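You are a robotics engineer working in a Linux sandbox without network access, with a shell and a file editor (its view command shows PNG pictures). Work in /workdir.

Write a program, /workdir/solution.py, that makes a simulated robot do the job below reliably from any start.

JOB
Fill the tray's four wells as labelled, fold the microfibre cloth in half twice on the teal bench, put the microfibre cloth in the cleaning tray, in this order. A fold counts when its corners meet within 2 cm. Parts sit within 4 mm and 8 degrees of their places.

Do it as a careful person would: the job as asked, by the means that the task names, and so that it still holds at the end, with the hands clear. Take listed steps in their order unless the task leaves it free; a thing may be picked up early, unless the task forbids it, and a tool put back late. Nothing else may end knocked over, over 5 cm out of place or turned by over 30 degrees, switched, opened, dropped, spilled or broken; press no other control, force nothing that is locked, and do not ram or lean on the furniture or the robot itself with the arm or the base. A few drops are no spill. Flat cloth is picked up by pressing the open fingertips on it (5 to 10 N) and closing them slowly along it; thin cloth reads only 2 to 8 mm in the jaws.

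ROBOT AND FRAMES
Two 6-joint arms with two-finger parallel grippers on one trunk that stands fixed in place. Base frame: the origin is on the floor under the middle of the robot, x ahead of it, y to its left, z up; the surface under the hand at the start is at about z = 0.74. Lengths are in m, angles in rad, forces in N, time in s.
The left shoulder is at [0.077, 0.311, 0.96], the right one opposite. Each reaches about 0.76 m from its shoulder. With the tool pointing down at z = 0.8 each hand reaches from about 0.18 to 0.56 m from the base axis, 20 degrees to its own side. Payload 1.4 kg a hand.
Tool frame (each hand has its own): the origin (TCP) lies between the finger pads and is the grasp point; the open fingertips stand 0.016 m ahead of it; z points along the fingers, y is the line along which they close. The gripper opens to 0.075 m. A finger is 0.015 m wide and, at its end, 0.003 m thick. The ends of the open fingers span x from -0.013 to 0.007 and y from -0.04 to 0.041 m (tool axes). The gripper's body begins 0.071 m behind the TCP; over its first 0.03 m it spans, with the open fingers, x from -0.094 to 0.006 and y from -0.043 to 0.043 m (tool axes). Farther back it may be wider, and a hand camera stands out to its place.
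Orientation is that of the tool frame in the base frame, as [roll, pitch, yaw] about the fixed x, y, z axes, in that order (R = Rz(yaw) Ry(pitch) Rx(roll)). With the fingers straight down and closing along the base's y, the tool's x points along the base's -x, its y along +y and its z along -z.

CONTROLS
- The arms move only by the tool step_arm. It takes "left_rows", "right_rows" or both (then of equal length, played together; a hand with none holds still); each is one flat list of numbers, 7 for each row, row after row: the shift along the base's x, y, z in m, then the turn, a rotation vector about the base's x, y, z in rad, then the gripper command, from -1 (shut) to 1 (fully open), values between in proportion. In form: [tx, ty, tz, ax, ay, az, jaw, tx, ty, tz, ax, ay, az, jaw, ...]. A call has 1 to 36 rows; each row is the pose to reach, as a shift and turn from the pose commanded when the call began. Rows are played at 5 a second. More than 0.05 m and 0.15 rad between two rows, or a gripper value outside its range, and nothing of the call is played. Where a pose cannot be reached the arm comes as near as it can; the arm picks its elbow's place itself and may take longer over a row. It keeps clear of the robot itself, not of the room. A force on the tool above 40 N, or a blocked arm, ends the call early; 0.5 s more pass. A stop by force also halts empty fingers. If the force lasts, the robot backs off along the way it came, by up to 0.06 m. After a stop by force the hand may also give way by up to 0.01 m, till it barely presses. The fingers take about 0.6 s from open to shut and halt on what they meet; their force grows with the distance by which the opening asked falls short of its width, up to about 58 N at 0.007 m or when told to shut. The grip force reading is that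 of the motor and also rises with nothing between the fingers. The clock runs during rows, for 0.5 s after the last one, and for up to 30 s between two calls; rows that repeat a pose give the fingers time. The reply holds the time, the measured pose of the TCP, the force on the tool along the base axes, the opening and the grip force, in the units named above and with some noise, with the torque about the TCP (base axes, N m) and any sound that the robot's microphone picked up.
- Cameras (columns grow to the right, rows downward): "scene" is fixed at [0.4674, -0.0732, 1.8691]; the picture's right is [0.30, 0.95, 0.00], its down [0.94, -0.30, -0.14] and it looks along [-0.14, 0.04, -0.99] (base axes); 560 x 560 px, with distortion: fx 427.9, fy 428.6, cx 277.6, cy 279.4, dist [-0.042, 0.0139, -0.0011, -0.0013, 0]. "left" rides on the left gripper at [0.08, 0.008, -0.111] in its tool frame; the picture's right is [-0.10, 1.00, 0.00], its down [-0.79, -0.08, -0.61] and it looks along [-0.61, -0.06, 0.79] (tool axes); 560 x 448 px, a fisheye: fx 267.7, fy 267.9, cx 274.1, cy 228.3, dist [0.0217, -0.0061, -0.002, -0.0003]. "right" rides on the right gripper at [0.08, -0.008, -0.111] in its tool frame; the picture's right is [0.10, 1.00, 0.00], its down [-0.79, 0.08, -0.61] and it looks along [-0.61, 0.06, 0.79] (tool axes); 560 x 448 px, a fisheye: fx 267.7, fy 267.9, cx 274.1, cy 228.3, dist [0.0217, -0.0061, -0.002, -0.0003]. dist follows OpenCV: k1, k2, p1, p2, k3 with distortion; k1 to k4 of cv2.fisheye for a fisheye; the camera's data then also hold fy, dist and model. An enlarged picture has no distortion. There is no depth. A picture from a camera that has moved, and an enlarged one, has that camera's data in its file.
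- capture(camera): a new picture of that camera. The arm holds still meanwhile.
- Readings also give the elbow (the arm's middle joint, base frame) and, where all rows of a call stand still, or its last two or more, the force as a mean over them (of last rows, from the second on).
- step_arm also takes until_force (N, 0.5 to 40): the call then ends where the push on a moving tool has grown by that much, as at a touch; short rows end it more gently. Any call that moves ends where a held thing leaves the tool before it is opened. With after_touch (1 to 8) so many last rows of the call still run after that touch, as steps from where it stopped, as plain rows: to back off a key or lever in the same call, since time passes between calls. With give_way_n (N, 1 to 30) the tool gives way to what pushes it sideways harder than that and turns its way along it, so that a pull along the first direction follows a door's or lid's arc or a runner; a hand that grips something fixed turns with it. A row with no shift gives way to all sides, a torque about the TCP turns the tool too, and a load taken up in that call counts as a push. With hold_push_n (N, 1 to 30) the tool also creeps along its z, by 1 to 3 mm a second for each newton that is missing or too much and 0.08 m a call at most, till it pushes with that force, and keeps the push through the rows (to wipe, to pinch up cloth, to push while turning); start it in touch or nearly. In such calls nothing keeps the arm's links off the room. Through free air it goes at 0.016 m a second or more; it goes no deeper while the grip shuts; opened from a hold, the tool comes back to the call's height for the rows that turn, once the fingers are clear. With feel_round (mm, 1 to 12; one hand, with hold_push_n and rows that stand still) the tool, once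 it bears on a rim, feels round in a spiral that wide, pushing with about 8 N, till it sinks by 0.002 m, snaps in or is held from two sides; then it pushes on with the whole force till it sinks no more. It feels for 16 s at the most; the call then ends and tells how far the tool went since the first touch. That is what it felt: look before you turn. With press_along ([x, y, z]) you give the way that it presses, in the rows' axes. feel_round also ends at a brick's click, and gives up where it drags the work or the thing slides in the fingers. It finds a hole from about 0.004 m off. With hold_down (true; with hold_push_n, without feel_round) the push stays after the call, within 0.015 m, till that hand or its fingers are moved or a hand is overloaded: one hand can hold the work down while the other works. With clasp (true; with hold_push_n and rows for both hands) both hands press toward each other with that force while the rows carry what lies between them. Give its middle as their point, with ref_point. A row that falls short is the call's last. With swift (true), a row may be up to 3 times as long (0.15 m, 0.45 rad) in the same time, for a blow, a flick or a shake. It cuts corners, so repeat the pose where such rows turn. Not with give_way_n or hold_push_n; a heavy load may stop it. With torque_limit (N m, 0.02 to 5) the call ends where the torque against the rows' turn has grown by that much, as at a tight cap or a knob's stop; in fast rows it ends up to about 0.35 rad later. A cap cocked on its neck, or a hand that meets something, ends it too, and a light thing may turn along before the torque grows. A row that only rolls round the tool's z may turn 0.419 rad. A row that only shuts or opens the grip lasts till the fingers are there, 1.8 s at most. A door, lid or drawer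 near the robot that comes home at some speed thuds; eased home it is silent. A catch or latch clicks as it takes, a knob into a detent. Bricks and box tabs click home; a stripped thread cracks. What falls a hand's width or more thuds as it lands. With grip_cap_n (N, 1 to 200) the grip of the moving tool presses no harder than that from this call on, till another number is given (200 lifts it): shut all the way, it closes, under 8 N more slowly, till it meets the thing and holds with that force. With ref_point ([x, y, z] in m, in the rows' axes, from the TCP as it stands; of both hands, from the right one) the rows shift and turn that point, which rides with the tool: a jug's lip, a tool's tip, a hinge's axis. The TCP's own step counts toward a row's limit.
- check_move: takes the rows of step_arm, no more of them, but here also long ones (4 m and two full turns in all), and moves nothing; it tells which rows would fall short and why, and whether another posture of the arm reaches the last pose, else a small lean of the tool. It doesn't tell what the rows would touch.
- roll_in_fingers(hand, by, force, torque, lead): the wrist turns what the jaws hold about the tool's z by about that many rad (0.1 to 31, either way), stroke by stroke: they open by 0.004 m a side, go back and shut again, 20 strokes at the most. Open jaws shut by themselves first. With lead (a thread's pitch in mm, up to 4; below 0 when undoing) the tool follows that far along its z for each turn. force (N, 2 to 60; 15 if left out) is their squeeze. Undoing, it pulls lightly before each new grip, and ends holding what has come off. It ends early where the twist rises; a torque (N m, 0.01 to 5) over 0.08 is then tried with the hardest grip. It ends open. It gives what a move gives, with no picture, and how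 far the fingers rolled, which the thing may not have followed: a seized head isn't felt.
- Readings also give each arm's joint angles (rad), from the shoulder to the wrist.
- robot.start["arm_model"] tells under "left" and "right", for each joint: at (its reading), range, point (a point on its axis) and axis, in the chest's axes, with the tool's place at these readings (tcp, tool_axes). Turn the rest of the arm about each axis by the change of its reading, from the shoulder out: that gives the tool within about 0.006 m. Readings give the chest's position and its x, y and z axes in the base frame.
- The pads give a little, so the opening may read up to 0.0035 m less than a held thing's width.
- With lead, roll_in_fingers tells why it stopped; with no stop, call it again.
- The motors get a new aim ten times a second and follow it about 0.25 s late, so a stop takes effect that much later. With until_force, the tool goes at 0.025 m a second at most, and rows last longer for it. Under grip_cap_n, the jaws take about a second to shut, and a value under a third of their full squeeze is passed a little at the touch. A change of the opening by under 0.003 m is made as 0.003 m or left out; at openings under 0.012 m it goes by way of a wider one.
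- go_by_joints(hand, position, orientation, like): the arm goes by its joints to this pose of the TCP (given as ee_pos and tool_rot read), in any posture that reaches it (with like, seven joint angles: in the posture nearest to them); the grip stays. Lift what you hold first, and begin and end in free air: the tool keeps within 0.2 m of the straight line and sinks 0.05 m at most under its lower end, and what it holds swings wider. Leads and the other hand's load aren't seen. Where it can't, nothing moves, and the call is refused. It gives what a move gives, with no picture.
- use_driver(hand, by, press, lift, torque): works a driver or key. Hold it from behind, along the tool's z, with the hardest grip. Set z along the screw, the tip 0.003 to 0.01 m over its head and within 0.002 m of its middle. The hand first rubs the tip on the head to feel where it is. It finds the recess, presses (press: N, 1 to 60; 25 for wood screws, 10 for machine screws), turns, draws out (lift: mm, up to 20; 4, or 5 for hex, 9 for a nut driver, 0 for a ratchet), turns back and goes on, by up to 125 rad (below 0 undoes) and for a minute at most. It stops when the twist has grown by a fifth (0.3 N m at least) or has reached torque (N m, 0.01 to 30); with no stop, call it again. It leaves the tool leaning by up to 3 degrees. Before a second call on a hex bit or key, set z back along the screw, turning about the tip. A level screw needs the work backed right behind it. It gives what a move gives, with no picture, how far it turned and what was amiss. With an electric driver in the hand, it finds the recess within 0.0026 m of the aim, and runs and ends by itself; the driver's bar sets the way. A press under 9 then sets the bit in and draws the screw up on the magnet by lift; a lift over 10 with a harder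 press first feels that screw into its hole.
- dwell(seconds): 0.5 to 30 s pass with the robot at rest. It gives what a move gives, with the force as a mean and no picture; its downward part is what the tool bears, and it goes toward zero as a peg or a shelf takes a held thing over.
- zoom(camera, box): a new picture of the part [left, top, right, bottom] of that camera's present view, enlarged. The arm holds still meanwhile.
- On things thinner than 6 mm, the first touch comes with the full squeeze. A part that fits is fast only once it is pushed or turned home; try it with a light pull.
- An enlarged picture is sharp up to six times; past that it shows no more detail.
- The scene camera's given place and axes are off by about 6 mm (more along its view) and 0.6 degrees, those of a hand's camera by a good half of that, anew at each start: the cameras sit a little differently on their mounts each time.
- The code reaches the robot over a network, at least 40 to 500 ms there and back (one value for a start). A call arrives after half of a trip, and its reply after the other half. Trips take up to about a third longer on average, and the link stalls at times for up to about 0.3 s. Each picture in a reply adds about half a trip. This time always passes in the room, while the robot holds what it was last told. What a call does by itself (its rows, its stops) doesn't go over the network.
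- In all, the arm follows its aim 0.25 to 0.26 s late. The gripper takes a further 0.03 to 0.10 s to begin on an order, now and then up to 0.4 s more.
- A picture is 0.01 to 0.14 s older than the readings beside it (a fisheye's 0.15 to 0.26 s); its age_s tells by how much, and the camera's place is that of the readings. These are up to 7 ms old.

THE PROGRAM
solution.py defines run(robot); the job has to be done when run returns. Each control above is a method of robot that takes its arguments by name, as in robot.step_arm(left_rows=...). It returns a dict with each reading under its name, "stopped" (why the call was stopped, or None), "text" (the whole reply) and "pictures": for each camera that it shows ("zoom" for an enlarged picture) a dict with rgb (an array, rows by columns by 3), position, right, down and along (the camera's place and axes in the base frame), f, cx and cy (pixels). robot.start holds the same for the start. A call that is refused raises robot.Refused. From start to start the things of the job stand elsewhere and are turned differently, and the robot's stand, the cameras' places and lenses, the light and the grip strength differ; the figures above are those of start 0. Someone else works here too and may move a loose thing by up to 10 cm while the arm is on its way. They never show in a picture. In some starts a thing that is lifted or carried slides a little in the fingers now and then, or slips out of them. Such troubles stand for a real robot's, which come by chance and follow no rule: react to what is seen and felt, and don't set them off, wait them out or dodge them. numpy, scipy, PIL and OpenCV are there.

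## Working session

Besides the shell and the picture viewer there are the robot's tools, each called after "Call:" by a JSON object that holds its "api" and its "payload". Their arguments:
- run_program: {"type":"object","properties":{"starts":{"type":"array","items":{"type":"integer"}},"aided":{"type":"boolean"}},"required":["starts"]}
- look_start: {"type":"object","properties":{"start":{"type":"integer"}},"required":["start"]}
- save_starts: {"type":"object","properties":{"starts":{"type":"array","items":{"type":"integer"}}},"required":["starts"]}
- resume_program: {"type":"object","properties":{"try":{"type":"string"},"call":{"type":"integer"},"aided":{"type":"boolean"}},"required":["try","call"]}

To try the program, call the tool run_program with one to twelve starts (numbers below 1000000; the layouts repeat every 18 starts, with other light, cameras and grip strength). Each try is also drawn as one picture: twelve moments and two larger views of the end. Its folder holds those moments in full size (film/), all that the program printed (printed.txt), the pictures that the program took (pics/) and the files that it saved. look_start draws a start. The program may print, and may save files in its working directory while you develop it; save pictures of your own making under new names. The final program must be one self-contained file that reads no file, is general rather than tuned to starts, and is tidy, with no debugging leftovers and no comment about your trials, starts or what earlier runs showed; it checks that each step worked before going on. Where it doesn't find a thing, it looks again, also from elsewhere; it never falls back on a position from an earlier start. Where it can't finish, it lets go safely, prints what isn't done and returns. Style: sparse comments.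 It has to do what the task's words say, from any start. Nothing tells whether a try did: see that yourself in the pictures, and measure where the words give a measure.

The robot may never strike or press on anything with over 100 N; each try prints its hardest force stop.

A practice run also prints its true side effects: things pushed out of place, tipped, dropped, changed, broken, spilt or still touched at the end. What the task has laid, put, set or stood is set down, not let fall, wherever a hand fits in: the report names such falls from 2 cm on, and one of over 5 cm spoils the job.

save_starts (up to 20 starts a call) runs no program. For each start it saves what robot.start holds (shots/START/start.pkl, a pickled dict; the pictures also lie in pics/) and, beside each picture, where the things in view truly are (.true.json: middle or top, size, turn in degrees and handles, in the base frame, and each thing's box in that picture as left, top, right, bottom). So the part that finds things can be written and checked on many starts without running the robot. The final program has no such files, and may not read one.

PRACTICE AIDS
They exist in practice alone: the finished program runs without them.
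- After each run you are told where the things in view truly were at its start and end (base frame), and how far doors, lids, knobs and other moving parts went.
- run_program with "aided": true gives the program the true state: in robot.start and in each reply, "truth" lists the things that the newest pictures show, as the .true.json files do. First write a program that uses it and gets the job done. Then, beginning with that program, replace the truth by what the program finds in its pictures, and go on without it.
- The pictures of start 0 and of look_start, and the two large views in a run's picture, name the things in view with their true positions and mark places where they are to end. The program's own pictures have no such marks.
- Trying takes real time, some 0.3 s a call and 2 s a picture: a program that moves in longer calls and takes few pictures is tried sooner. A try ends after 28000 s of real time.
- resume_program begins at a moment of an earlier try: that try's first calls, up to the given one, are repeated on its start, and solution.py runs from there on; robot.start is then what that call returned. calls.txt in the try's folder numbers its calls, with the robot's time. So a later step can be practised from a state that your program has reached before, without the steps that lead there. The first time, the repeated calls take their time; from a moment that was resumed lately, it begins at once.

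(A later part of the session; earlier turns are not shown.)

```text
    return u @ v


def norm(v):
    return np.linalg.norm(v, axis=-1)


def unit(v):
    v = np.asarray(v, float)
    return v / (norm(v)[..., None] + 1e-12)


def wrap(a):
    return (a + np.pi) % (2 * np.pi) - np.pi


def heading(a):
    return np.array([np.cos(a), np.sin(a), 0.0])


def bearing(v):
    return np.arctan2(v[1], v[0])


def at(p, z):
    return np.array([p[0], p[1], z])


def tool(yaw, tilt=0.0):
    """Fingers down, leaning by tilt toward the heading yaw, closing across it."""
    return rot([0, 0, yaw]) @ rot([0, -tilt, 0]) @ DOWN


def yaw_tilt(R):
    yaw = bearing(np.cross(R[:, 1], UP))
    return yaw, np.arctan2(R[:, 2] @ heading(yaw), -R[2, 2])


def skew(v):
    return np.cross(np.eye(3), np.asarray(v)[..., None, :])


def line(a, b, step=0.025, turn=0.1, rows=1):
    """Poses (position, rotation, opening) from after a up to b."""
    w = rotvec(b[1] @ a[1].T)
    n = int(max(rows, np.ceil(norm(b[0] - a[0]) / step), np.ceil(norm(w) / turn)))
    return [(a[0] + (b[0] - a[0]) * s, rot(w * s) @ a[1], a[2] + (b[2] - a[2]) * s)
            for s in np.arange(1, n + 1) / n]


def route(poses, **pace):
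    return [p for a, b in zip(poses, poses[1:]) for p in line(a, b, **pace)]


class Chain:
    """Kinematics of one arm."""

    def __init__(self, model, chest):
        self.q0 = np.array(model['at'])[JOINTS]
        self.limits = np.array(model['range'])[JOINTS]
        self.points = np.array(model['point'])[JOINTS] + chest
        self.axes = unit(np.array(model['axis'])[JOINTS])
        self.p0 = np.array(model['tcp']) + chest
        self.R0 = nearest_rotation(np.array(model['tool_axes']).T)

    def frames(self, q):
        R, t, points, axes = np.eye(3), np.zeros(3), [], []
        for point, axis, angle in zip(self.points, self.axes, q - self.q0):
            points.append(R @ point + t)
            axes.append(R @ axis)
            R = R @ rot(axis * angle)
            t = points[-1] - R @ point
        return R @ self.p0 + t, R @ self.R0, np.array(points), np.array(axes)

    def pose(self, q):
        return self.frames(q)[:2]

    def solve(self, p, R, q):
        """Joint angles for a pose, and how far they miss it."""
        for _ in range(30):
            now, turned, points, axes = self.frames(q)
            miss = np.r_[p - now, 0.2 * rotvec(R @ turned.T)]
            if np.abs(miss).max() < 3e-5:
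                break
            J = np.vstack([np.cross(axes, now - points).T, 0.2 * axes.T])
            step = np.linalg.solve(J.T @ J + 1e-5 * np.eye(6), J.T @ miss)
            q = q + step * min(1.0, 0.4 / np.abs(step).max())
            q[2] = max(q[2], 0.3)
        return q, norm(miss)

    def load(self, q):
        """Rough gravity torque on each joint."""
        p, _, points, axes = self.frames(q)
        centres = [points[0], (points[1] + points[2]) / 2, (points[2] + points[3]) / 2,
                   points[4], points[5], 0.7 * points[5] + 0.3 * p]
        masses = np.array([0.0, 1.2, 0.9, 0.4, 0.35, 0.7])
        levers = np.triu(np.ones((6, 6)))[..., None] * (np.array(centres) - points[:, None])
        return (axes * np.cross(masses @ levers, -9.8 * UP)).sum(1)


# ---------------------------------------------------------------- cameras

class View:
    """A picture with its camera."""

    def __init__(self, picture):
        self.rgb = picture['rgb']
        self.p = np.array(picture['position'], float)
        self.R = nearest_rotation(np.array([picture[k] for k in ('right', 'down', 'along')]).T)
        self.f = np.array([picture['f'], picture.get('fy', picture['f'])])
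        self.c = np.array([picture['cx'], picture['cy']])
        self.model = picture.get('model')
        self.k = np.array(picture.get('dist', []), float)
        self.hand = None

    def _distort(self, x):
        if self.model != 'radial':
            return x
        k, a, b = self.k, x[..., :1], x[..., 1:]
        r = np.minimum(a * a + b * b, 2.0)
        tangent = [2 * k[2] * a * b + k[3] * (r + 2 * a * a), 2 * k[3] * a * b + k[2] * (r + 2 * b * b)]
        return x * (1 + k[0] * r + k[1] * r ** 2 + k[4] * r ** 3) + np.concatenate(tangent, -1)

    def _fisheye(self, t):
        return 1 + sum(k * t ** (2 * i + 2) for i, k in enumerate(self.k))

    def project(self, points):
        X = (np.asarray(points, float) - self.p) @ self.R
        if self.model == 'fisheye':
            t = np.minimum(np.arctan2(norm(X[..., :2]), X[..., 2]), 1.6)[..., None]
            x = unit(X[..., :2]) * t * self._fisheye(t)
        else:
            x = self._distort(X[..., :2] / np.maximum(X[..., 2:], 1e-3))
        return x * self.f + self.c

    def rays(self, pixels):
        """Directions in the camera's axes."""
        d = (np.asarray(pixels, float) - self.c) / self.f
        if self.model == 'fisheye':
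            t = r = norm(d)[..., None]
            for _ in range(6):
                t = r / self._fisheye(t)
            return np.concatenate([unit(d) * np.sin(t), np.cos(t)], -1)
        x = d
        for _ in range(6):
            x = x + d - self._distort(x)
        return unit(np.concatenate([x, np.ones_like(x[..., :1])], -1))

    def ground(self, pixels, z=BENCH):
        d = self.rays(pixels) @ self.R.T
        return self.p + d * (z - self.p[2]) / np.minimum(d[..., 2:], -1e-3)

    def inside(self, pixels, margin=0):
        size = np.array(self.rgb.shape[1::-1])
        ok = ((pixels >= margin) & (pixels <= size - 1 - margin)).all(-1)
        return ok & (norm(pixels - self.c) < 285 - margin) if self.model == 'fisheye' else ok

    def box(self, points, margin=4):
        """A square zoom box round some points."""
        px = self.project(points).reshape(-1, 2)
        size = np.array(self.rgb.shape[1::-1]) - 1
        half = np.clip(np.ptp(px, axis=0).max() / 2 + margin, 35, size.min() / 2)
        mid = np.clip((px.min(0) + px.max(0)) / 2, half, size - half)
        return [int(v) for v in np.r_[mid - half, mid + half]]


def sample(image, pixels):
    flat = np.asarray(pixels, np.float32).reshape(-1, 2)
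    padded = np.zeros((-(-len(flat) // 1000) * 1000, 2), np.float32)
    padded[:len(flat)] = flat
    out = cv2.remap(image, padded.reshape(-1, 1000, 2), None, cv2.INTER_LINEAR, borderMode=cv2.BORDER_REPLICATE)
    return out.reshape(len(padded), -1)[:len(flat)].reshape(np.shape(pixels)[:-1] + image.shape[2:])


def channels(rgb, blur=3):
    return np.moveaxis(cv2.medianBlur(rgb, blur).astype(np.float32) + 2, -1, 0)


def teal(rgb):
    r, g, b = channels(rgb, 5)
    return (r < 0.82 * g) & (b > 0.75 * g) & (b < 1.4 * g) & (g > 40)


def specks(rgb, least):
    """Light and dark specks in the bench top: pixels and signed strengths."""
    bench = ndimage.binary_closing(teal(rgb), iterations=2).astype(np.uint8)
    bench = cv2.erode(bench, np.ones((11, 11), np.uint8), borderValue=0) > 0
    if bench.sum() < 500:
        return np.zeros((0, 2)), np.zeros(0)
    grey = np.log(rgb.astype(np.float32) @ np.float32([0.3, 0.4, 0.3]) + 8)
    d = cv2.GaussianBlur(grey, (0, 0), 1.1) - cv2.GaussianBlur(grey, (0, 0), 2.2)
    d /= 1.48 * np.median(np.abs(d[bench])) + 1e-6
    size = np.abs(d)
    y, x = np.nonzero(bench & (size > least) & (size >= cv2.dilate(size, np.ones((7, 7), np.uint8))))
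    xx = d[y, x + 1] + d[y, x - 1] - 2 * d[y, x]
    yy = d[y + 1, x] + d[y - 1, x] - 2 * d[y, x]
    xy = (d[y + 1, x + 1] + d[y - 1, x - 1] - d[y + 1, x - 1] - d[y - 1, x + 1]) / 4
    round_ = xx * yy - xy ** 2 > 0.13 * (xx + yy) ** 2
    x, y, xx, yy = x[round_], y[round_], xx[round_], yy[round_]
    return np.c_[x - (d[y, x + 1] - d[y, x - 1]) / (2 * xx), y - (d[y + 1, x] - d[y - 1, x]) / (2 * yy)], d[y, x]


def bench_hits(p, R, rays, pivot):
    """Where rays meet the bench, and how that follows a shift and a turn about pivot."""
    w = rays @ R.T
    fall = np.minimum(w[:, 2], -0.05)
    reach = (BENCH - p[2]) / fall
    hits = p + w * reach[:, None]
    A = np.tile(np.eye(3)[:2], (len(w), 1, 1))
    A[:, :, 2] = -w[:, :2] / fall[:, None]
    return hits[:, :2], np.concatenate([A, -A @ skew(hits - pivot)], 2), reach


def moved(p, R, x, pivot):
    return pivot + x[:3] + rot(x[3:]) @ (p - pivot), rot(x[3:]) @ R


class SpeckMap:
    """The bench's specks as the scene camera sees them."""

    def __init__(self, view):
        self.p, self.R = view.p, view.R
        self.rays, self.signs = np.zeros((0, 3)), np.zeros(0)
        self.place(self.p, self.R)

    def place(self, p, R):
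        self.p, self.R = p, R
        self.xy, self.J, _ = bench_hits(p, R, self.rays, p)
        self.tree = cKDTree(np.c_[self.xy, self.signs])

    def add(self, view):
        pixels, strength = specks(view.rgb, 4.5)
        rays, signs = view.rays(pixels), np.sign(strength)
        new = self.tree.query(np.c_[bench_hits(self.p, self.R, rays, self.p)[0], signs])[0] > 0.002
        self.rays, self.signs = np.vstack([self.rays, rays[new]]), np.r_[self.signs, signs[new]]
        self.place(self.p, self.R)

    def _search(self, hits, J, noise, signs, prior, beam=120):
        """Beam search over the pairings of specks, with a Kalman update for each."""
        X, P, score = np.zeros((1, 6)), prior[None], np.zeros(1)
        for hit, Ji, N, sign in zip(hits, J, noise, signs):
            guess = hit + X @ Ji.T
            PJ = P @ Ji.T
            S = Ji @ PJ + 2 * N
            W = np.linalg.inv(S)
            k = 24 if len(X) < beam else 6
            e = self.xy[self.tree.query(np.c_[guess, np.full(len(X), sign)], k)[1]] - guess[:, None]
            gain = np.log(6.4e-5) - 0.5 * (np.log(np.linalg.det(S))[:, None] + np.einsum('bki,bij,bkj->bk', e, W, e))
            gain = (np.c_[gain, np.full(len(X), np.log(0.4))] + score[:, None]).ravel()
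            best = np.argsort(-gain)[:beam]
            b, c = np.divmod(best, k + 1)
            K = (PJ @ W)[b] * (c < k)[:, None, None]
            X = X[b] + np.einsum('bij,bj->bi', K, e[b, np.minimum(c, k - 1)])
            P, score = P[b] - K @ PJ[b].transpose(0, 2, 1), gain[best]
        return X[0], P[0], score[0]

    def locate(self, view, pivot, shift, turn):
        """The camera's true pose, its information, and how it follows the scene camera's pose."""
        pixels, strength = specks(view.rgb, 3.8)
        if len(pixels) < 6 or len(self.xy) < 100:
            return None
        rays, signs = view.rays(pixels), np.sign(strength)
        hits, J, reach = bench_hits(view.p, view.R, rays, pivot)
        usable = (reach < 0.5) & (np.abs(J[:, :, 2]).max(1) < 3) & (self.tree.query(np.c_[hits, signs])[0] < 0.04)
        keep = [i for i in np.argsort(-np.minimum(np.abs(strength), 9) / np.sqrt(reach)) if usable[i]]
        if len(keep) < 6:
            return None
        rays, signs, hits, J, reach = rays[keep], signs[keep], hits[keep], J[keep], reach[keep]
        noise = J[:, :, :3] @ J[:, :, :3].transpose(0, 2, 1) * (reach[:, None, None] * 0.0026) ** 2
        noise += np.eye(2) * 0.0004 ** 2
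        prior = np.diag(np.repeat([shift, turn], 3) ** 2)
        x, C, score = self._search(hits[:45], J[:45], noise[:45], signs[:45], prior)
        if score < (25 if turn > 0.02 else 12):
            return None
        guess = hits + J @ x
        for _ in range(5):
            match = self.tree.query(np.c_[guess, signs])[1]
            e = self.xy[match] - guess
            good = np.einsum('ni,nij,nj->n', e, np.linalg.inv(noise + J @ C @ J.transpose(0, 2, 1)), e) < 8
            p, R = moved(view.p, view.R, x, pivot)
            hits, J, _ = bench_hits(p, R, rays, pivot + x[:3])
            JW = J[good].transpose(0, 2, 1) @ np.linalg.inv(noise[good])
            info = (JW @ J[good]).sum(0)
            C = np.linalg.inv(info + np.linalg.inv(prior))
            dx = C @ (np.einsum('nij,nj->i', JW, (self.xy[match] - hits)[good]) - np.linalg.solve(prior, x))
            x = np.r_[x[:3] + dx[:3], rotvec(rot(dx[3:]) @ rot(x[3:]))]
            guess = hits + J @ dx
        if good.sum() < 8:
            return None
        return moved(view.p, view.R, x, pivot), C, C @ (JW @ self.J[match[good]]).sum(0)


# ---------------------------------------------------------------- arms

# An arm's errors: joint offsets, sag under load and backlash, the camera's seat, and the
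# tool's shift in the middle of its work space, where the readings are nearly right.
ERROR_MEAN = np.r_[0, -0.005, 0, 0, 0, 0, 0, 0.0007, 0, 0.0073, 0.007, 0,
                   -0.003, -0.0017, -0.0004, -0.0008, -0.003, -0.0018, np.zeros(9)]
ERROR_SPREAD = np.r_[0.008, 0.01, 0.01, 0.065, 0.05, 0.06, 1e-5, 0.0005, 0.0007, 0.003, 0.005, 0.003,
                     np.full(6, 0.001), np.full(3, 0.0006), np.full(3, 0.005), np.full(3, 0.0012)]
SCENE_SPREAD = np.array([0.006, 0.006, 0.012, 0.01, 0.01, 0.01])
WOBBLE = np.diag(np.repeat([0.0006, 0.0025], 3) ** 2)
FRICTION = np.array([0.008, 0.024, 0.021, 0.021, 0.019, 0.015])
JERK = np.array([0.001, 0.0015, 0.004, 0.001, 0.001, 0.001])
STIFFNESS = np.array([80.0, 80.0, 80.0, 10.0, 10.0, 10.0])
FINGER_APEX = np.array([0.0058, 0.0395, 0.0160])


class Arm:
    def __init__(self, name, start):
        self.name, self.side = name, 1 if name == 'left' else -1
        self.chain = Chain(start['arm_model'][name], np.array(start['chest position']))
        self.shoulder = self.chain.points[0]
        self.read(start)
        middle = self.chain.solve(np.array([0.4, 0.3 * self.side, 0.85]), DOWN, self.q)[0]
        self.middle = middle, np.array([np.ones(6), self.chain.load(middle), np.zeros(6)])
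        self.fixes = []
        self.adopt(ERROR_MEAN)
        self.aim, self.jaw = self.q.copy(), self.opening
        self.friction, self.droop = FRICTION, np.zeros(6)
        self.plain = View(start['pictures'][name])
        p, R = self.chain.pose(self.q)
        self.mount = R.T @ (self.plain.p - p), R.T @ self.plain.R

    def read(self, reply):
        p = np.array(reply[self.name + '_ee_pos'])
        R = Rotation.from_euler('xyz', reply[self.name + '_tool_rot']).as_matrix()
< truncated lines 372-460 >
...)))
            options.append((norm(np.r_[miss - J @ step, doubt]), step))
        step = min(options, key=lambda option: option[0])[1]
        slack = np.sign(step) - edge * (step != 0)
        return self.aim + step + slack * (0.95 * self.friction - self.errors[12:18])


def finger_shift(view, mount):
    """Shift and roll of the camera's seat that put the open fingertips where they are seen."""
    p, R = mount
    centre = FINGER_APEX * [1, 0, 1]
    across = np.array([0.0, 1.0, 0.0])
    sight = unit((centre - p) * [1, 0, 1])
    back = np.cross(across, sight)
    back *= -np.sign(back[2])
    view.p, view.R = p, R
    span, found = np.arange(-0.012, 0.012, 0.0001), []
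    grey = cv2.GaussianBlur(view.rgb.astype(np.float32).mean(2), (0, 0), 0.6)
    for side in (-1, 1):
        grid = centre + (side * FINGER_APEX[1] + span)[None, :, None] * across + span[:, None, None] * back
        patch = sample(grey, view.project(grid))
        dark, light = np.percentile(patch[-30:], 10), np.median(patch[:120])
        labels = ndimage.label(patch < (dark + light) / 2)[0]
        finger = labels == np.bincount(labels[-1], minlength=2)[1:].argmax() + 1
        rows = np.nonzero(finger.sum(1) >= 10)[0]
        if light < 1.5 * dark + 8 or len(rows) < 50 or rows[0] < 30:
            return None
        y, x = np.nonzero(finger[rows[0]:rows[0] + 30])
        if not 700 < len(x) < 1500:
            return None
        found.append([side * FINGER_APEX[1] + span[0] + 0.0001 * x.mean(), span[0] + 0.0001 * (rows[0] + y.mean())])
    (y0, h0), (y1, h1) = found
    scale = 2 * FINGER_APEX[1] / (y1 - y0)
    seen = centre + (y0 + y1) / 2 * across + ((h0 + h1) / 2 - 0.0017) * back
    roll = rot(np.cross(unit((y1 - y0) * across + (h1 - h0) * back), across))
    return np.r_[centre - scale * roll @ (seen - p) - p, rotvec(roll)]


class Rig:
    """The robot, moved and read in true poses."""

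    def __init__(self, robot):
        self.robot = robot
        self.left, self.right = self.arms = [Arm(name, robot.start) for name in ('left', 'right')]
        self.scene = View(robot.start['pictures']['scene'])
        self.map = SpeckMap(self.scene)
        self.calibrated = False

    @staticmethod
    def _steps(aims):
        """Rows of joint aims, split until each is short enough for the robot."""
        def split(a, b):
            for arm in aims:
                (p0, R0), (p1, R1) = arm.chain.pose(a[arm][0]), arm.chain.pose(b[arm][0])
                if norm(p1 - p0) > 0.047 or norm(rotvec(R1 @ R0.T)) > 0.143:
                    middle = {arm: ((a[arm][0] + b[arm][0]) / 2, b[arm][1]) for arm in aims}
                    return split(a, middle) + split(middle, b)
            return [b]

        steps = [{arm: (arm.aim, arm.jaw) for arm in aims}]
        for i in range(max(len(a) for a in aims.values())):
            steps += split(steps[-1], {arm: a[min(i, len(a) - 1)] for arm, a in aims.items()})
        return steps[1:]

    @staticmethod
    def _rows(steps):
        rows = {}
        for arm in steps[0]:
            p0, R0 = arm.chain.pose(arm.aim)
            poses = [(*arm.chain.pose(step[arm][0]), step[arm][1]) for step in steps]
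            rows[arm.name + '_rows'] = [float(v) for p, R, jaw in poses for v in
                                        (*(p - p0), *rotvec(R @ R0.T), np.clip(2 * jaw / OPEN - 1, -1, 1))]
        return rows

    def send(self, aims, free=True, **options):
        """Play joint aims; returns why the robot stopped, if it did."""
        steps = self._steps(aims)
        for chunk in np.array_split(np.array(steps), -(-len(steps) // 36)):
            reply = self.robot.step_arm(**self._rows(chunk), **options)
            stop = reply['stopped']
            short = dict(re.findall(r'(left|right) hand out of reach[^:]*: rows? (\d+)', reply['text']))
            for arm in self.arms:
                before = arm.q
                arm.read(reply)
                if arm in aims and short and not stop:
                    arm.aim, arm.jaw = chunk[min(map(int, short.values())) - 1][arm]
                    if arm.name in short:
                        arm.aim = arm.q + arm.droop + np.clip(arm.aim - arm.q - arm.droop, -arm.friction, arm.friction)
                elif arm in aims:
                    self._track(arm, before, [step[arm] for step in chunk], stop, free and not options)
                elif stop and 'measured one' in stop and f'{arm.name} hand' in stop:
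                    arm.aim = arm.q.copy()
            if stop or short:
                return stop or 'out of reach'
        return None

    @staticmethod
    def _track(arm, before, steps, stop, free):
        """Keep account of the commanded joints and of how far the arm droops below them."""
        start, (arm.aim, arm.jaw) = arm.aim, steps[-1]
        if stop and "row's line" in stop:
            here = arm.chain.pose(arm.q)[0]
            ends = [start] + [step[0] for step in steps]
            dense = [a + (b - a) * s for a, b in zip(ends, ends[1:]) for s in np.linspace(0, 1, 10)]
            arm.aim = min(dense, key=lambda q: norm(arm.chain.pose(q)[0] - here))
        elif stop:
            arm.aim = arm.q.copy()
        elif free:
            lag = arm.aim - arm.q - arm.droop
            last_step = steps[-1][0] - ([start] + [s[0] for s in steps if np.any(s[0] != steps[-1][0])])[-1]
            led = (np.abs(arm.q - before) > 0.003) & (lag * last_step > 0) & (np.abs(lag) > 0.4 * arm.friction)
            arm.droop += np.where(led | (np.abs(lag) > arm.friction), 0.7 * (lag - np.sign(lag) * arm.friction), 0)
        if stop:
            arm.jaw = arm.opening if steps[-1][1] > arm.opening else max(steps[-1][1], 0.0)

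    def play(self, paths, rest=1, **options):
        aims = {}
        for arm, path in paths.items():
            before = path[-2] if len(path) > 1 else arm.state()
            ease = [line(before, path[-1], 1, 1, 10)[i] for i in (5, 8, 9)]
            far = norm(path[-1][0] - before[0]) > 0.008 or norm(rotvec(path[-1][1] @ before[1].T)) > 0.03
            aims[arm] = arm.aims(path[:-1] + ease if far else path)
        count = max(len(a) for a in aims.values()) + rest
        return self.send({arm: a + a[-1:] * (count - len(a)) for arm, a in aims.items()}, **options)

    def move(self, arm, p=None, R=None, jaw=None, step=0.025, **options):
        now = arm.state()
        goal = [a if b is None else b for a, b in zip(now, (p, R, jaw))]
        return self.play({arm: line(now, goal, step)}, **options)

    def settle(self, goals, within=0.0007, tries=5):
        """Nudge hands onto their poses."""
        for _ in range(tries):
            off = {arm: goal for arm, goal in goals.items() if norm((arm.pose()[0] - goal[0]) * [1, 1, 0.4]) > within
                   or norm(rotvec(goal[1] @ arm.pose()[1].T)) > 0.02 + 5 * within}
            if not off:
                return
            self.send({arm: [(arm.nudge(*goal[:2]), arm.jaw)] * 2 for arm, goal in off.items()})

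    def feel_friction(self):
        """Rock all joints to find how far each lags its aim."""
        lags = []
        for way in (1, -1):
            self.send({arm: [(arm.aim + way * (2 * arm.friction + 0.04 * s), arm.jaw) for s in (0, 0.5, 0.8, 0.95, 1, 1)]
                       for arm in self.arms}, free=False)
            lags.append([arm.aim - arm.q for arm in self.arms])
        for arm, ahead, back in zip(self.arms, *lags):
            arm.friction, arm.droop = np.clip((ahead - back) / 2, 0.5 * FRICTION, 2 * FRICTION), (ahead + back) / 2

    def swing(self, goals):
        """Go by the joints through free air."""
        aims = {}
        for arm, (p, R, jaw) in goals.items():
            q = arm.joints(p, R)
            if q is None:
                raise OutOfReach(f'the {arm.name} hand cannot reach {np.round(p, 2)}')
            q = q + arm.droop + np.sign(q - arm.q) * arm.friction
            n = max(2, int(np.abs(q - arm.aim).max() / 0.085) + 2)
            shares = np.sin(np.linspace(0, np.pi / 2, n + 1)[1:]) * 0.5 + np.arange(1, n + 1) / n * 0.5
            aims[arm] = [(arm.aim + (q - arm.aim) * s, jaw) for s in (*shares, 1, 1)]
        return self.send(aims)

    def grip(self, jaws, rows=3, rest=2, **options):
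        return self.send({arm: [(arm.aim, arm.jaw + (jaw - arm.jaw) * min(1, k / rows)) for k in range(1, rows + rest + 1)]
                          for arm, jaw in jaws.items()}, **options)

    def overhead(self, points=None):
        """The scene camera's picture, or the part of it round some points."""
        if points is None:
            view = View(self.robot.capture(camera='scene')['pictures']['scene'])
        else:
            view = View(self.robot.zoom(camera='scene', box=self.scene.box(points))['pictures']['zoom'])
        view.p, view.R = self.map.p, self.map.R
        return view

    def look(self, arm, points=None, learn=True):
        """A hand camera's picture, whole (which can also refine the arm's model) or round some points."""
        if points is None:
            view = View(self.robot.capture(camera=arm.name)['pictures'][arm.name])
        else:
            box = arm.view_from(*arm.pose()).box(points)
            view = View(self.robot.zoom(camera=arm.name, box=box)['pictures']['zoom'])
        view.p, view.R = arm.camera(*arm.pose())
        if points is None and learn:
            spread = (0.004, 0.015) if len(arm.fixes) > 2 else (0.006, 0.06)
            found = self.map.locate(view, arm.pose()[0], *spread)
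            if found:
                arm.fixes.append(dict(q=arm.q, terms=arm.terms(), pose=found[0], C=found[1], follows=found[2],
                                      pivot=arm.pose()[0]))
                del arm.fixes[14:-30]
                self.fit([arm])
                view.p, view.R = arm.camera(*arm.pose())
        view.hand = (*arm.pose(), arm.opening)
        return view

    def fit(self, arms):
        """Fit the arms' errors to their fixes; until calibrated, the scene camera's pose too."""
        size = len(ERROR_MEAN)
        spread = np.r_[np.tile(ERROR_SPREAD, len(arms)), SCENE_SPREAD * (1e-4 if self.calibrated else 1)]
        scene = np.zeros(6)
        for _ in range(2 if self.calibrated else 4):
            H = np.diag(spread ** -2.0)
            g = -H @ np.concatenate([arm.errors - ERROR_MEAN for arm in arms] + [scene])
            for i, arm in enumerate(arms):
                for fix in arm.fixes:
                    miss, J = arm.misfit(fix)
                    miss = miss + fix['follows'] @ scene
                    A = np.zeros((6, len(spread)))
                    A[:, i * size:(i + 1) * size], A[:, -6:] = J, -fix['follows']
                    W = np.linalg.inv(fix['C'] + WOBBLE)
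                    if self.calibrated:
                        W /= max(1.0, miss @ W @ miss / 15)
                    H, g = H + A.T @ W @ A, g + A.T @ W @ miss
            step = np.linalg.solve(H, g)
            for i, arm in enumerate(arms):
                arm.adopt(arm.errors + step[i * size:(i + 1) * size])
            scene = scene + step[-6:]
        return scene

    def park(self, *arms):
        self.rise(*arms)
        self.swing({arm: (np.array([0.13, 0.57 * arm.side, 1.0]), tool(1.2 * arm.side, 0.3), arm.jaw) for arm in arms})

    def rise(self, *arms, height=0.93):
        """Lift hands straight up, drawing in and leaning out as far as the reach needs."""
        paths = {}
        for arm in arms:
            path = [arm.state()]
            while path[-1][0][2] < height - 0.005:
                p, R, jaw = path[-1]
                out = unit(at(p - arm.shoulder, 0))
                ways = [(p + 0.02 * UP - pull * out, rot(lean * np.cross(out, UP)) @ R, jaw)
                        for pull, lean in ((0, 0), (0, 0.04), (0.01, 0.06), (0.025, 0.08), (-0.01, -0.06))]
                way = next((w for w in ways if arm.joints(w[0], w[1]) is not None), None)
                if way is None:
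                    break
                path.append(way)
            if len(path) > 1:
                paths[arm] = path[1:]
        if paths:
            self.play(paths, rest=0)

    def survey(self):
        """Add the bench's specks within reach to the map."""
        self.scene = whole = self.overhead()
        bench = teal(whole.rgb)
        half = 0.21 * whole.f[0] / (whole.p[2] - BENCH)
        pixels = np.argwhere(bench)[::37, ::-1]
        places = whole.ground(pixels)
        pixels = pixels[(places[:, 0] < 0.9) & (np.abs(places[:, 1]) < 0.58)]
        total = len(pixels)
        while len(pixels) > 0.04 * total:
            centres = np.clip(pixels[::7], half, np.array(bench.shape[::-1]) - 1 - half)
            covered = np.abs(pixels[None] - centres[:, None]).max(2) < half - 2
            best = covered.sum(1).argmax()
            if not covered[best].any():
                break
            box = [int(v) for v in np.r_[centres[best] - half, centres[best] + half]]
            self.map.add(View(self.robot.zoom(camera='scene', box=box)['pictures']['zoom']))
            pixels = pixels[~covered[best]]

    def calibrate(self):
        """Find the arms' joint errors, the cameras' seats and the scene camera's true pose."""
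        self.park(*self.arms)
        self.survey()
        seats = {arm: [] for arm in self.arms}
        stations = [(0.40, 0.33, 0.93, -0.5, 0.25), (0.55, 0.27, 0.92, 0.1, 0.55), (0.47, 0.15, 0.91, 0.5, 0.35),
                    (0.44, 0.17, 0.90, -0.9, 0.15), (0.34, 0.19, 0.91, 0.0, 0.05), (0.50, 0.20, 0.90, -0.2, 0.35),
                    (0.48, 0.28, 0.91, -0.7, 0.35), (0.38, 0.22, 0.92, 0.3, 0.2)]
        for n, (x, y, z, yaw, tilt) in enumerate(stations):
            if n >= 5 and all(len(arm.fixes) >= 4 and len(seats[arm]) >= 2 for arm in self.arms):
                break
            self.swing({arm: (np.array([x, y * arm.side, z]), tool(yaw * arm.side, tilt), OPEN) for arm in self.arms})
            if n == 0:
                self.feel_friction()
            for arm in self.arms:
                self.look(arm)
                if len(seats[arm]) < 3:
                    p, R = arm.pose()
                    seat = finger_shift(self.look(arm, p + np.array([[0, 0.052, TIP], [0, -0.052, TIP]]) @ R.T), arm.mount)
                    if seat is not None:
                        seats[arm].append(seat)
        for arm in self.arms:
            if len(arm.fixes) < 3:
                raise Trouble(f'the {arm.name} camera does not find the bench')
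            if seats[arm]:
                seat = np.median(seats[arm], axis=0)
                arm.mount = arm.mount[0] + seat[:3], rot(seat[3:]) @ arm.mount[1]
        scene = self.fit(self.arms)
        self.map.place(*moved(self.map.p, self.map.R, scene, self.map.p))
        self.scene.p, self.scene.R = self.map.p, self.map.R
        for arm in self.arms:
            for fix in arm.fixes:
                fix['pose'] = moved(*fix['pose'], fix['follows'] @ scene, fix['pivot'])
        self.calibrated = True
```

```bash
cd /workdir; cat src/45_things.py src/50_room.py
```

```text
# ---------------------------------------------------------------- the things and the tray

X, Y = np.eye(3)[:2]


class Thing:
    """One of the things for the wells. It is held at the height hold, where it is girth thick."""

    def __init__(self, name, well, hold, girth, squeeze, *profile):
        self.name, self.well, self.hold, self.girth, self.squeeze = name, well, hold, girth, squeeze
        self.shape = Shape(*profile)
        self.foot, self.axis = None, UP

    def middle(self):
        return self.foot + self.axis * self.shape.height / 2

    def bounds(self, margin=0.0):
        ends = self.foot + np.array([0, self.shape.height])[:, None, None] * self.axis
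        return (ends + (self.shape.widest + margin) * np.vstack([np.eye(3), -np.eye(3)])).reshape(-1, 3)

    def distance(self, points):
        return self.shape.distance(points, self.foot, self.axis)

    def fit(self, view, spans, priors, pivot=None):
        """Refine the pose from a picture; it is kept only if the thing is there."""
        foot, axis = self.foot, self.axis
        pivot = self.middle() if pivot is None else pivot
        for scale in (1, 0.15):
            x, share = snap(view, self.shape.edges(foot, axis, view.p), pivot, scale * spans, priors)
            foot, axis = moved(foot, axis, x, pivot)
        self.quality = share, self.shape.likeness(view, colours(view.rgb), foot[None], axis)[0]
        if share < 0.35 or self.quality[1] < 0.45:
            return False
        self.foot, self.axis = foot, axis
        return True

    def fit_at_rest(self, view, span=0.008):
        level = np.vstack([shifts(0.01, X, Y), shifts(0.0005, UP)])
        if self.axis[2] > 0.9:
            return self.fit(view, shifts(span, X, Y), level)
        return self.fit(view, np.vstack([shifts(span, X, Y), turns(0.15, UP)]), np.vstack([level, turns(0.2, UP)]))

    def guesses(self, view, floor):
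        """The likeliest poses in a picture, standing or lying; floor gives the height of what bears it."""
        masks, shape = colours(view.rgb), self.shape
        pixels = np.argwhere(np.ones(view.rgb.shape[:2], bool))[:, ::-1].reshape(*view.rgb.shape[:2], 2)
        stride = max(1, int(0.003 * view.f[0] / (view.p[2] - BENCH)))
        found = []
        for paint in set(shape.paints) - {'green'}:
            mask = masks[paint].astype(np.uint8)
            broad = cv2.morphologyEx(mask, cv2.MORPH_OPEN, np.ones((20 * stride, 20 * stride), np.uint8))
            seeds = pixels[::stride, ::stride][(mask > broad)[::stride, ::stride]]
            seeds = seeds[::len(seeds) // 1200 + 1]
            band = np.average(shape.points[shape.paints == paint, 2], weights=shape.areas[shape.paints == paint])
            top = shape.points[shape.paints == paint, 2].max()
            for axis, along, lift in [(UP, band, 0), (UP, top, 0)] + [(way, band, self.girth / 2) for way in circle(24)]:
                feet = view.ground(seeds, BENCH + lift + along * axis[2]) - along * axis
                feet[:, 2] = floor(feet) + lift
                feet = feet[np.isfinite(feet[:, 2])]
                if len(feet):
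                    scores = shape.likeness(view, masks, feet, axis)
                    found.append((scores.max() + 0.03 * axis[2], feet[scores.argmax()], axis))
        return [guess for guess in sorted(found, key=lambda guess: -guess[0])[:3] if guess[0] > 0.5]


def the_things():
    return [Thing('swab tube', 0, 0.056, 0.018, 20, (1.2, 8.9, 1, 'white'), (63, 9, 0, 'white'), (66, 9.4, 0, 'white'),
                  (67.1, 9.3, 1, 'blue'), (78.4, 9.2, 1, 'blue')),
            Thing('dust brush', 1, 0.048, 0.024, 20, (0, 11.9, 1, 'red'), (44.8, 11.9, 1, None), (56.5, 11.4, 1, 'black'),
                  (80, 15.6, 0, 'black')),
            Thing('air blower', 3, 0.046, 0.044, 12, (0, 19.8, 1, 'orange'), (3, 21.8, 1, 'orange'), (40, 21.8, 0, 'orange'),
                  (52, 20.5, 0, 'orange'), (62, 16, 0, 'orange'), (72.5, 7.1, 0, 'orange'), (73, 7, 1, 'black'),
                  (104.5, 1.9, 1, 'black')),
            Thing('screen cleaner', 2, 0.062, 0.035, 20, (0, 17.3, 1, 'green'), (26, 17.8, 1, 'white'), (63.6, 17.8, 1, 'green'),
                  (74.6, 17.8, 1, 'green'), (86.3, 10.6, 1, 'white'), (108, 10.5, 0, 'white'))]


class Tray:
    """The cleaning tray; its x axis runs from the basin to the wells."""

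    HALF = np.array([0.139, 0.1025])
    RIM, FLOOR, WALL = 0.0275, 0.004, 0.004
    BASIN = np.array([-0.037, 0.0, FLOOR])
    WELLS = np.array([[0.111, -0.0807, RIM], [0.111, -0.0372, RIM], [0.111, 0.0152, RIM], [0.111, 0.0725, RIM]])
    BORES = [0.00965, 0.0127, 0.01818, 0.02268]

    def __init__(self, centre, yaw):
        self.p, self.R = at(centre, BENCH), rot(yaw * UP)

    def place(self, points):
        return self.p + points @ self.R.T

    def bounds(self, margin=0.0):
        return self.place(np.array([[i * (self.HALF[0] + margin), j * (self.HALF[1] + margin), self.RIM]
                                    for i in (-1, 1) for j in (-1, 1)]))

    def distance(self, points):
        local = (points - self.p) @ self.R
        return np.maximum((np.abs(local[..., :2]) - self.HALF).max(-1), local[..., 2] - self.RIM)

    def fit(self, view, things, span, depth=0.0):
        """Refine the pose from the wells' rims; it is kept only if they are there."""
        parts = [(well + r * ring, np.cross(UP, ring), np.full(len(ring), sign))
                 for well, bore in zip(self.WELLS, self.BORES) for r, sign in ((bore, -1), (bore + self.WALL, 1))
                 for ring in [circle(int(2 * np.pi * r / 0.0015))]]
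        points, tangents, signs = map(np.concatenate, zip(*parts))
        p, R, pivot = self.p, self.R, self.place(self.WELLS.mean(0))
        spans = np.vstack([shifts(span, X, Y), shifts(depth, UP) if depth else turns(5 * span, UP)])
        priors = np.vstack([shifts(0.01, X, Y), shifts(depth + 1e-5, UP), turns(0.05, UP), turns(depth + 1e-5, X, Y)])
        for scale in (1, 0.1):
            rims = p + points @ R.T
            seen = np.ones(len(rims), bool)
            for thing in things:
                seen &= ~thing.shape.hides(rims, thing.foot, thing.axis, view.p)
            x, share = snap(view, (rims[seen], tangents[seen] @ R.T, signs[seen]), pivot, scale * spans, priors)
            p, R = moved(p, R, x, pivot)
        self.quality = share
        if share < 0.5:
            return False
        self.p, self.R = p, R
        return True


def tray_guesses(view):
    """Poses of white patches that have the tray's size."""
    white = cv2.morphologyEx(colours(view.rgb)['white'].astype(np.uint8), cv2.MORPH_CLOSE, np.ones((3, 3), np.uint8))
    white = cv2.morphologyEx(white, cv2.MORPH_OPEN, np.ones((2, 2), np.uint8))
    found = []
    for contour in cv2.findContours(white, cv2.RETR_EXTERNAL, cv2.CHAIN_APPROX_NONE)[0]:
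        centre, size, turn = cv2.minAreaRect(view.ground(contour[:, 0], BENCH + 0.015)[:, :2].astype(np.float32) * 1000)
        miss = norm(np.sort(size)[::-1] / 2000 - Tray.HALF)
        if miss < 0.03:
            yaw = np.radians(turn + 90 * (size[1] > size[0]))
            found += [(miss + 0.001 * abs(wrap(a)), Tray(np.array(centre) / 1000, a)) for a in (yaw, yaw + np.pi)]
    return [tray for _, tray in sorted(found, key=lambda entry: entry[0])]
# ---------------------------------------------------------------- the room

def hand_points(jaw):
    """Points on the hand's surface, in tool axes."""
    z = np.linspace(0.017, -0.06, 9)
    front = np.interp(z, [-0.06, -0.035, 0.017], [-0.094, -0.05, -0.004])
    thick = np.interp(z, [-0.06, -0.01, 0.017], [0.025, 0.0065, 0.0035])
    fingers = [np.c_[0.008 + (front - 0.008) * share, side * (jaw / 2 + face * thick), z]
               for side in (-1, 1) for face in (0, 1) for share in np.linspace(0, 1, 5)]
    body = [[x, y, -0.068] for x in np.linspace(-0.095, 0.007, 7) for y in np.linspace(-0.045, 0.045, 6)]
    wrist = [[-0.044, 0, z] + r * circle(10) for z, r in ((-0.1, 0.03), (-0.13, 0.03), (-0.16, 0.03), (-0.2, 0.045))]
    camera = [[0.087 + x, y, -0.121 + z] for x in (-0.013, 0.013) for y in (-0.02, 0, 0.02) for z in (-0.013, 0.013)]
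    return np.vstack([*fingers, body, *wrist, camera, np.linspace([-0.016, 0, -0.13], [0.075, 0, -0.12], 6)])


def platform_distance(points):
    return np.maximum(points[..., 0] - 0.165, np.maximum(np.abs(points[..., 1]) - 0.44, points[..., 2] - 0.885))


class Room:
    """What is known of the bench and of what is on it."""

    def __init__(self, rig):
        self.rig, self.things, self.tray = rig, the_things(), None
        view = rig.scene
        labels = ndimage.label(ndimage.binary_opening(teal(view.rgb), iterations=2))[0]
        sizes = np.bincount(labels.ravel())
        pixels = np.argwhere((labels > 0) & (sizes[labels] > 0.2 * sizes[1:].max()))[::3, ::-1]
        self.sides = ConvexHull(view.ground(pixels)[:, :2]).equations

    def margin(self, points):
        """How far points lie inside the bench's edges."""
        return -(points[..., :2] @ self.sides[:, :2].T + self.sides[:, 2]).max(-1)

    def floor(self, points):
        z = np.where(self.tray.distance(points * [1, 1, 0] + BENCH * UP) < 0, BENCH + Tray.FLOOR, BENCH)
        return np.where((self.margin(points) > -0.005) & (points[:, 1] > self.tray.p[1] - 0.21), z, np.nan)

    def placed(self, but=None):
        return [thing for thing in self.things if thing.foot is not None and thing is not but]

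    def clearance(self, points, but=None):
        gaps = [thing.distance(points).min() for thing in self.placed(but)]
        return min(*gaps, self.tray.distance(points).min(), platform_distance(points).min())

    def hand_clearance(self, poses, but=None):
        points = np.vstack([p + hand_points(jaw) @ R.T for p, R, jaw in poses])
        return self.clearance(points, but) if points[:, 2].min() > BENCH - 0.002 else -1.0

    def find_tray(self):
        for _ in range(3):
            self.rig.park(*self.rig.arms)
            for tray in [self.tray] * (self.tray is not None) + tray_guesses(self.rig.overhead())[:4]:
                if self.margin(tray.p) > 0 and tray.fit(self.rig.overhead(tray.bounds(0.01)), self.placed(), 0.012):
                    self.tray = tray
                    return
        raise Trouble('the tray is not to be seen')

    def find(self, things):
        """Look for things from above: where they were, then all over the bench."""
        known = [thing.bounds(0.03) for thing in things if thing.foot is not None]
        square = 0.2 * np.array([[1, 1, 0], [1, -1, 0], [-1, 1, 0], [-1, -1, 0]])
        areas = [[x, y, BENCH] + square for y in (0.33, 0, -0.33) for x in (0.36, 0.66)]
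        if known:
            areas.insert(0, np.vstack(known))
        best = {thing: (0.0, None, UP) for thing in things}
        for area in areas:
            missing = [thing for thing in things if best[thing][0] < 0.75]
            if missing:
                view = self.rig.overhead(area)
            for thing in missing:
                best[thing] = max([best[thing], *thing.guesses(view, self.floor)], key=lambda guess: guess[0])
        for thing in things:
            _, thing.foot, thing.axis = best[thing]

    def in_well(self, thing):
        if thing.foot is None or thing.axis[2] < 0.99:
            return False
        return norm((thing.foot - self.tray.place(Tray.WELLS[thing.well]))[:2]) < 0.006

    def free_spots(self, thing):
        """Flat, free places that both hands reach, the best first."""
        grid = np.array([[x, y, BENCH] for x in np.arange(0.3, 0.53, 0.015) for y in np.arange(-0.14, 0.2, 0.015)])
        view = self.rig.overhead(grid)
        patches = view.project(grid[:, None] + np.vstack([r * circle(12) for r in (0.008, 0.018, 0.028, 0.036)]))
        shade = sample(cv2.GaussianBlur(np.log(view.rgb[..., 1].astype(np.float32) + 8), (0, 0), 3), patches)
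        bare, cloth = (sample(mask.astype(np.float32), patches).mean(1) for mask in (teal(view.rgb), yellow(view.rgb)))
        far = np.max([norm((grid - arm.shoulder)[:, :2]) for arm in self.rig.arms], axis=0)
        costs = 3 * np.ptp(shade, axis=1) * (cloth > 0.5) + 0.1 * (cloth > 0.5) + 4 * np.maximum(far - 0.47, 0) + 0.3 * far
        fit = [i for i in np.argsort(costs) if (max(bare[i], cloth[i]) > 0.95 or norm(thing.middle() - grid[i]) < 0.06)
               and self.margin(grid[i]) > 0.045 and self.clearance(grid[i:i + 1] + 0.01 * UP, thing) > 0.075]
        spots = []
        for i in fit:
            if all(norm(grid[i] - spot) > 0.04 for spot in spots):
                spots.append(grid[i] + LAYER * cloth[i] * UP)
        return spots[:4]
```

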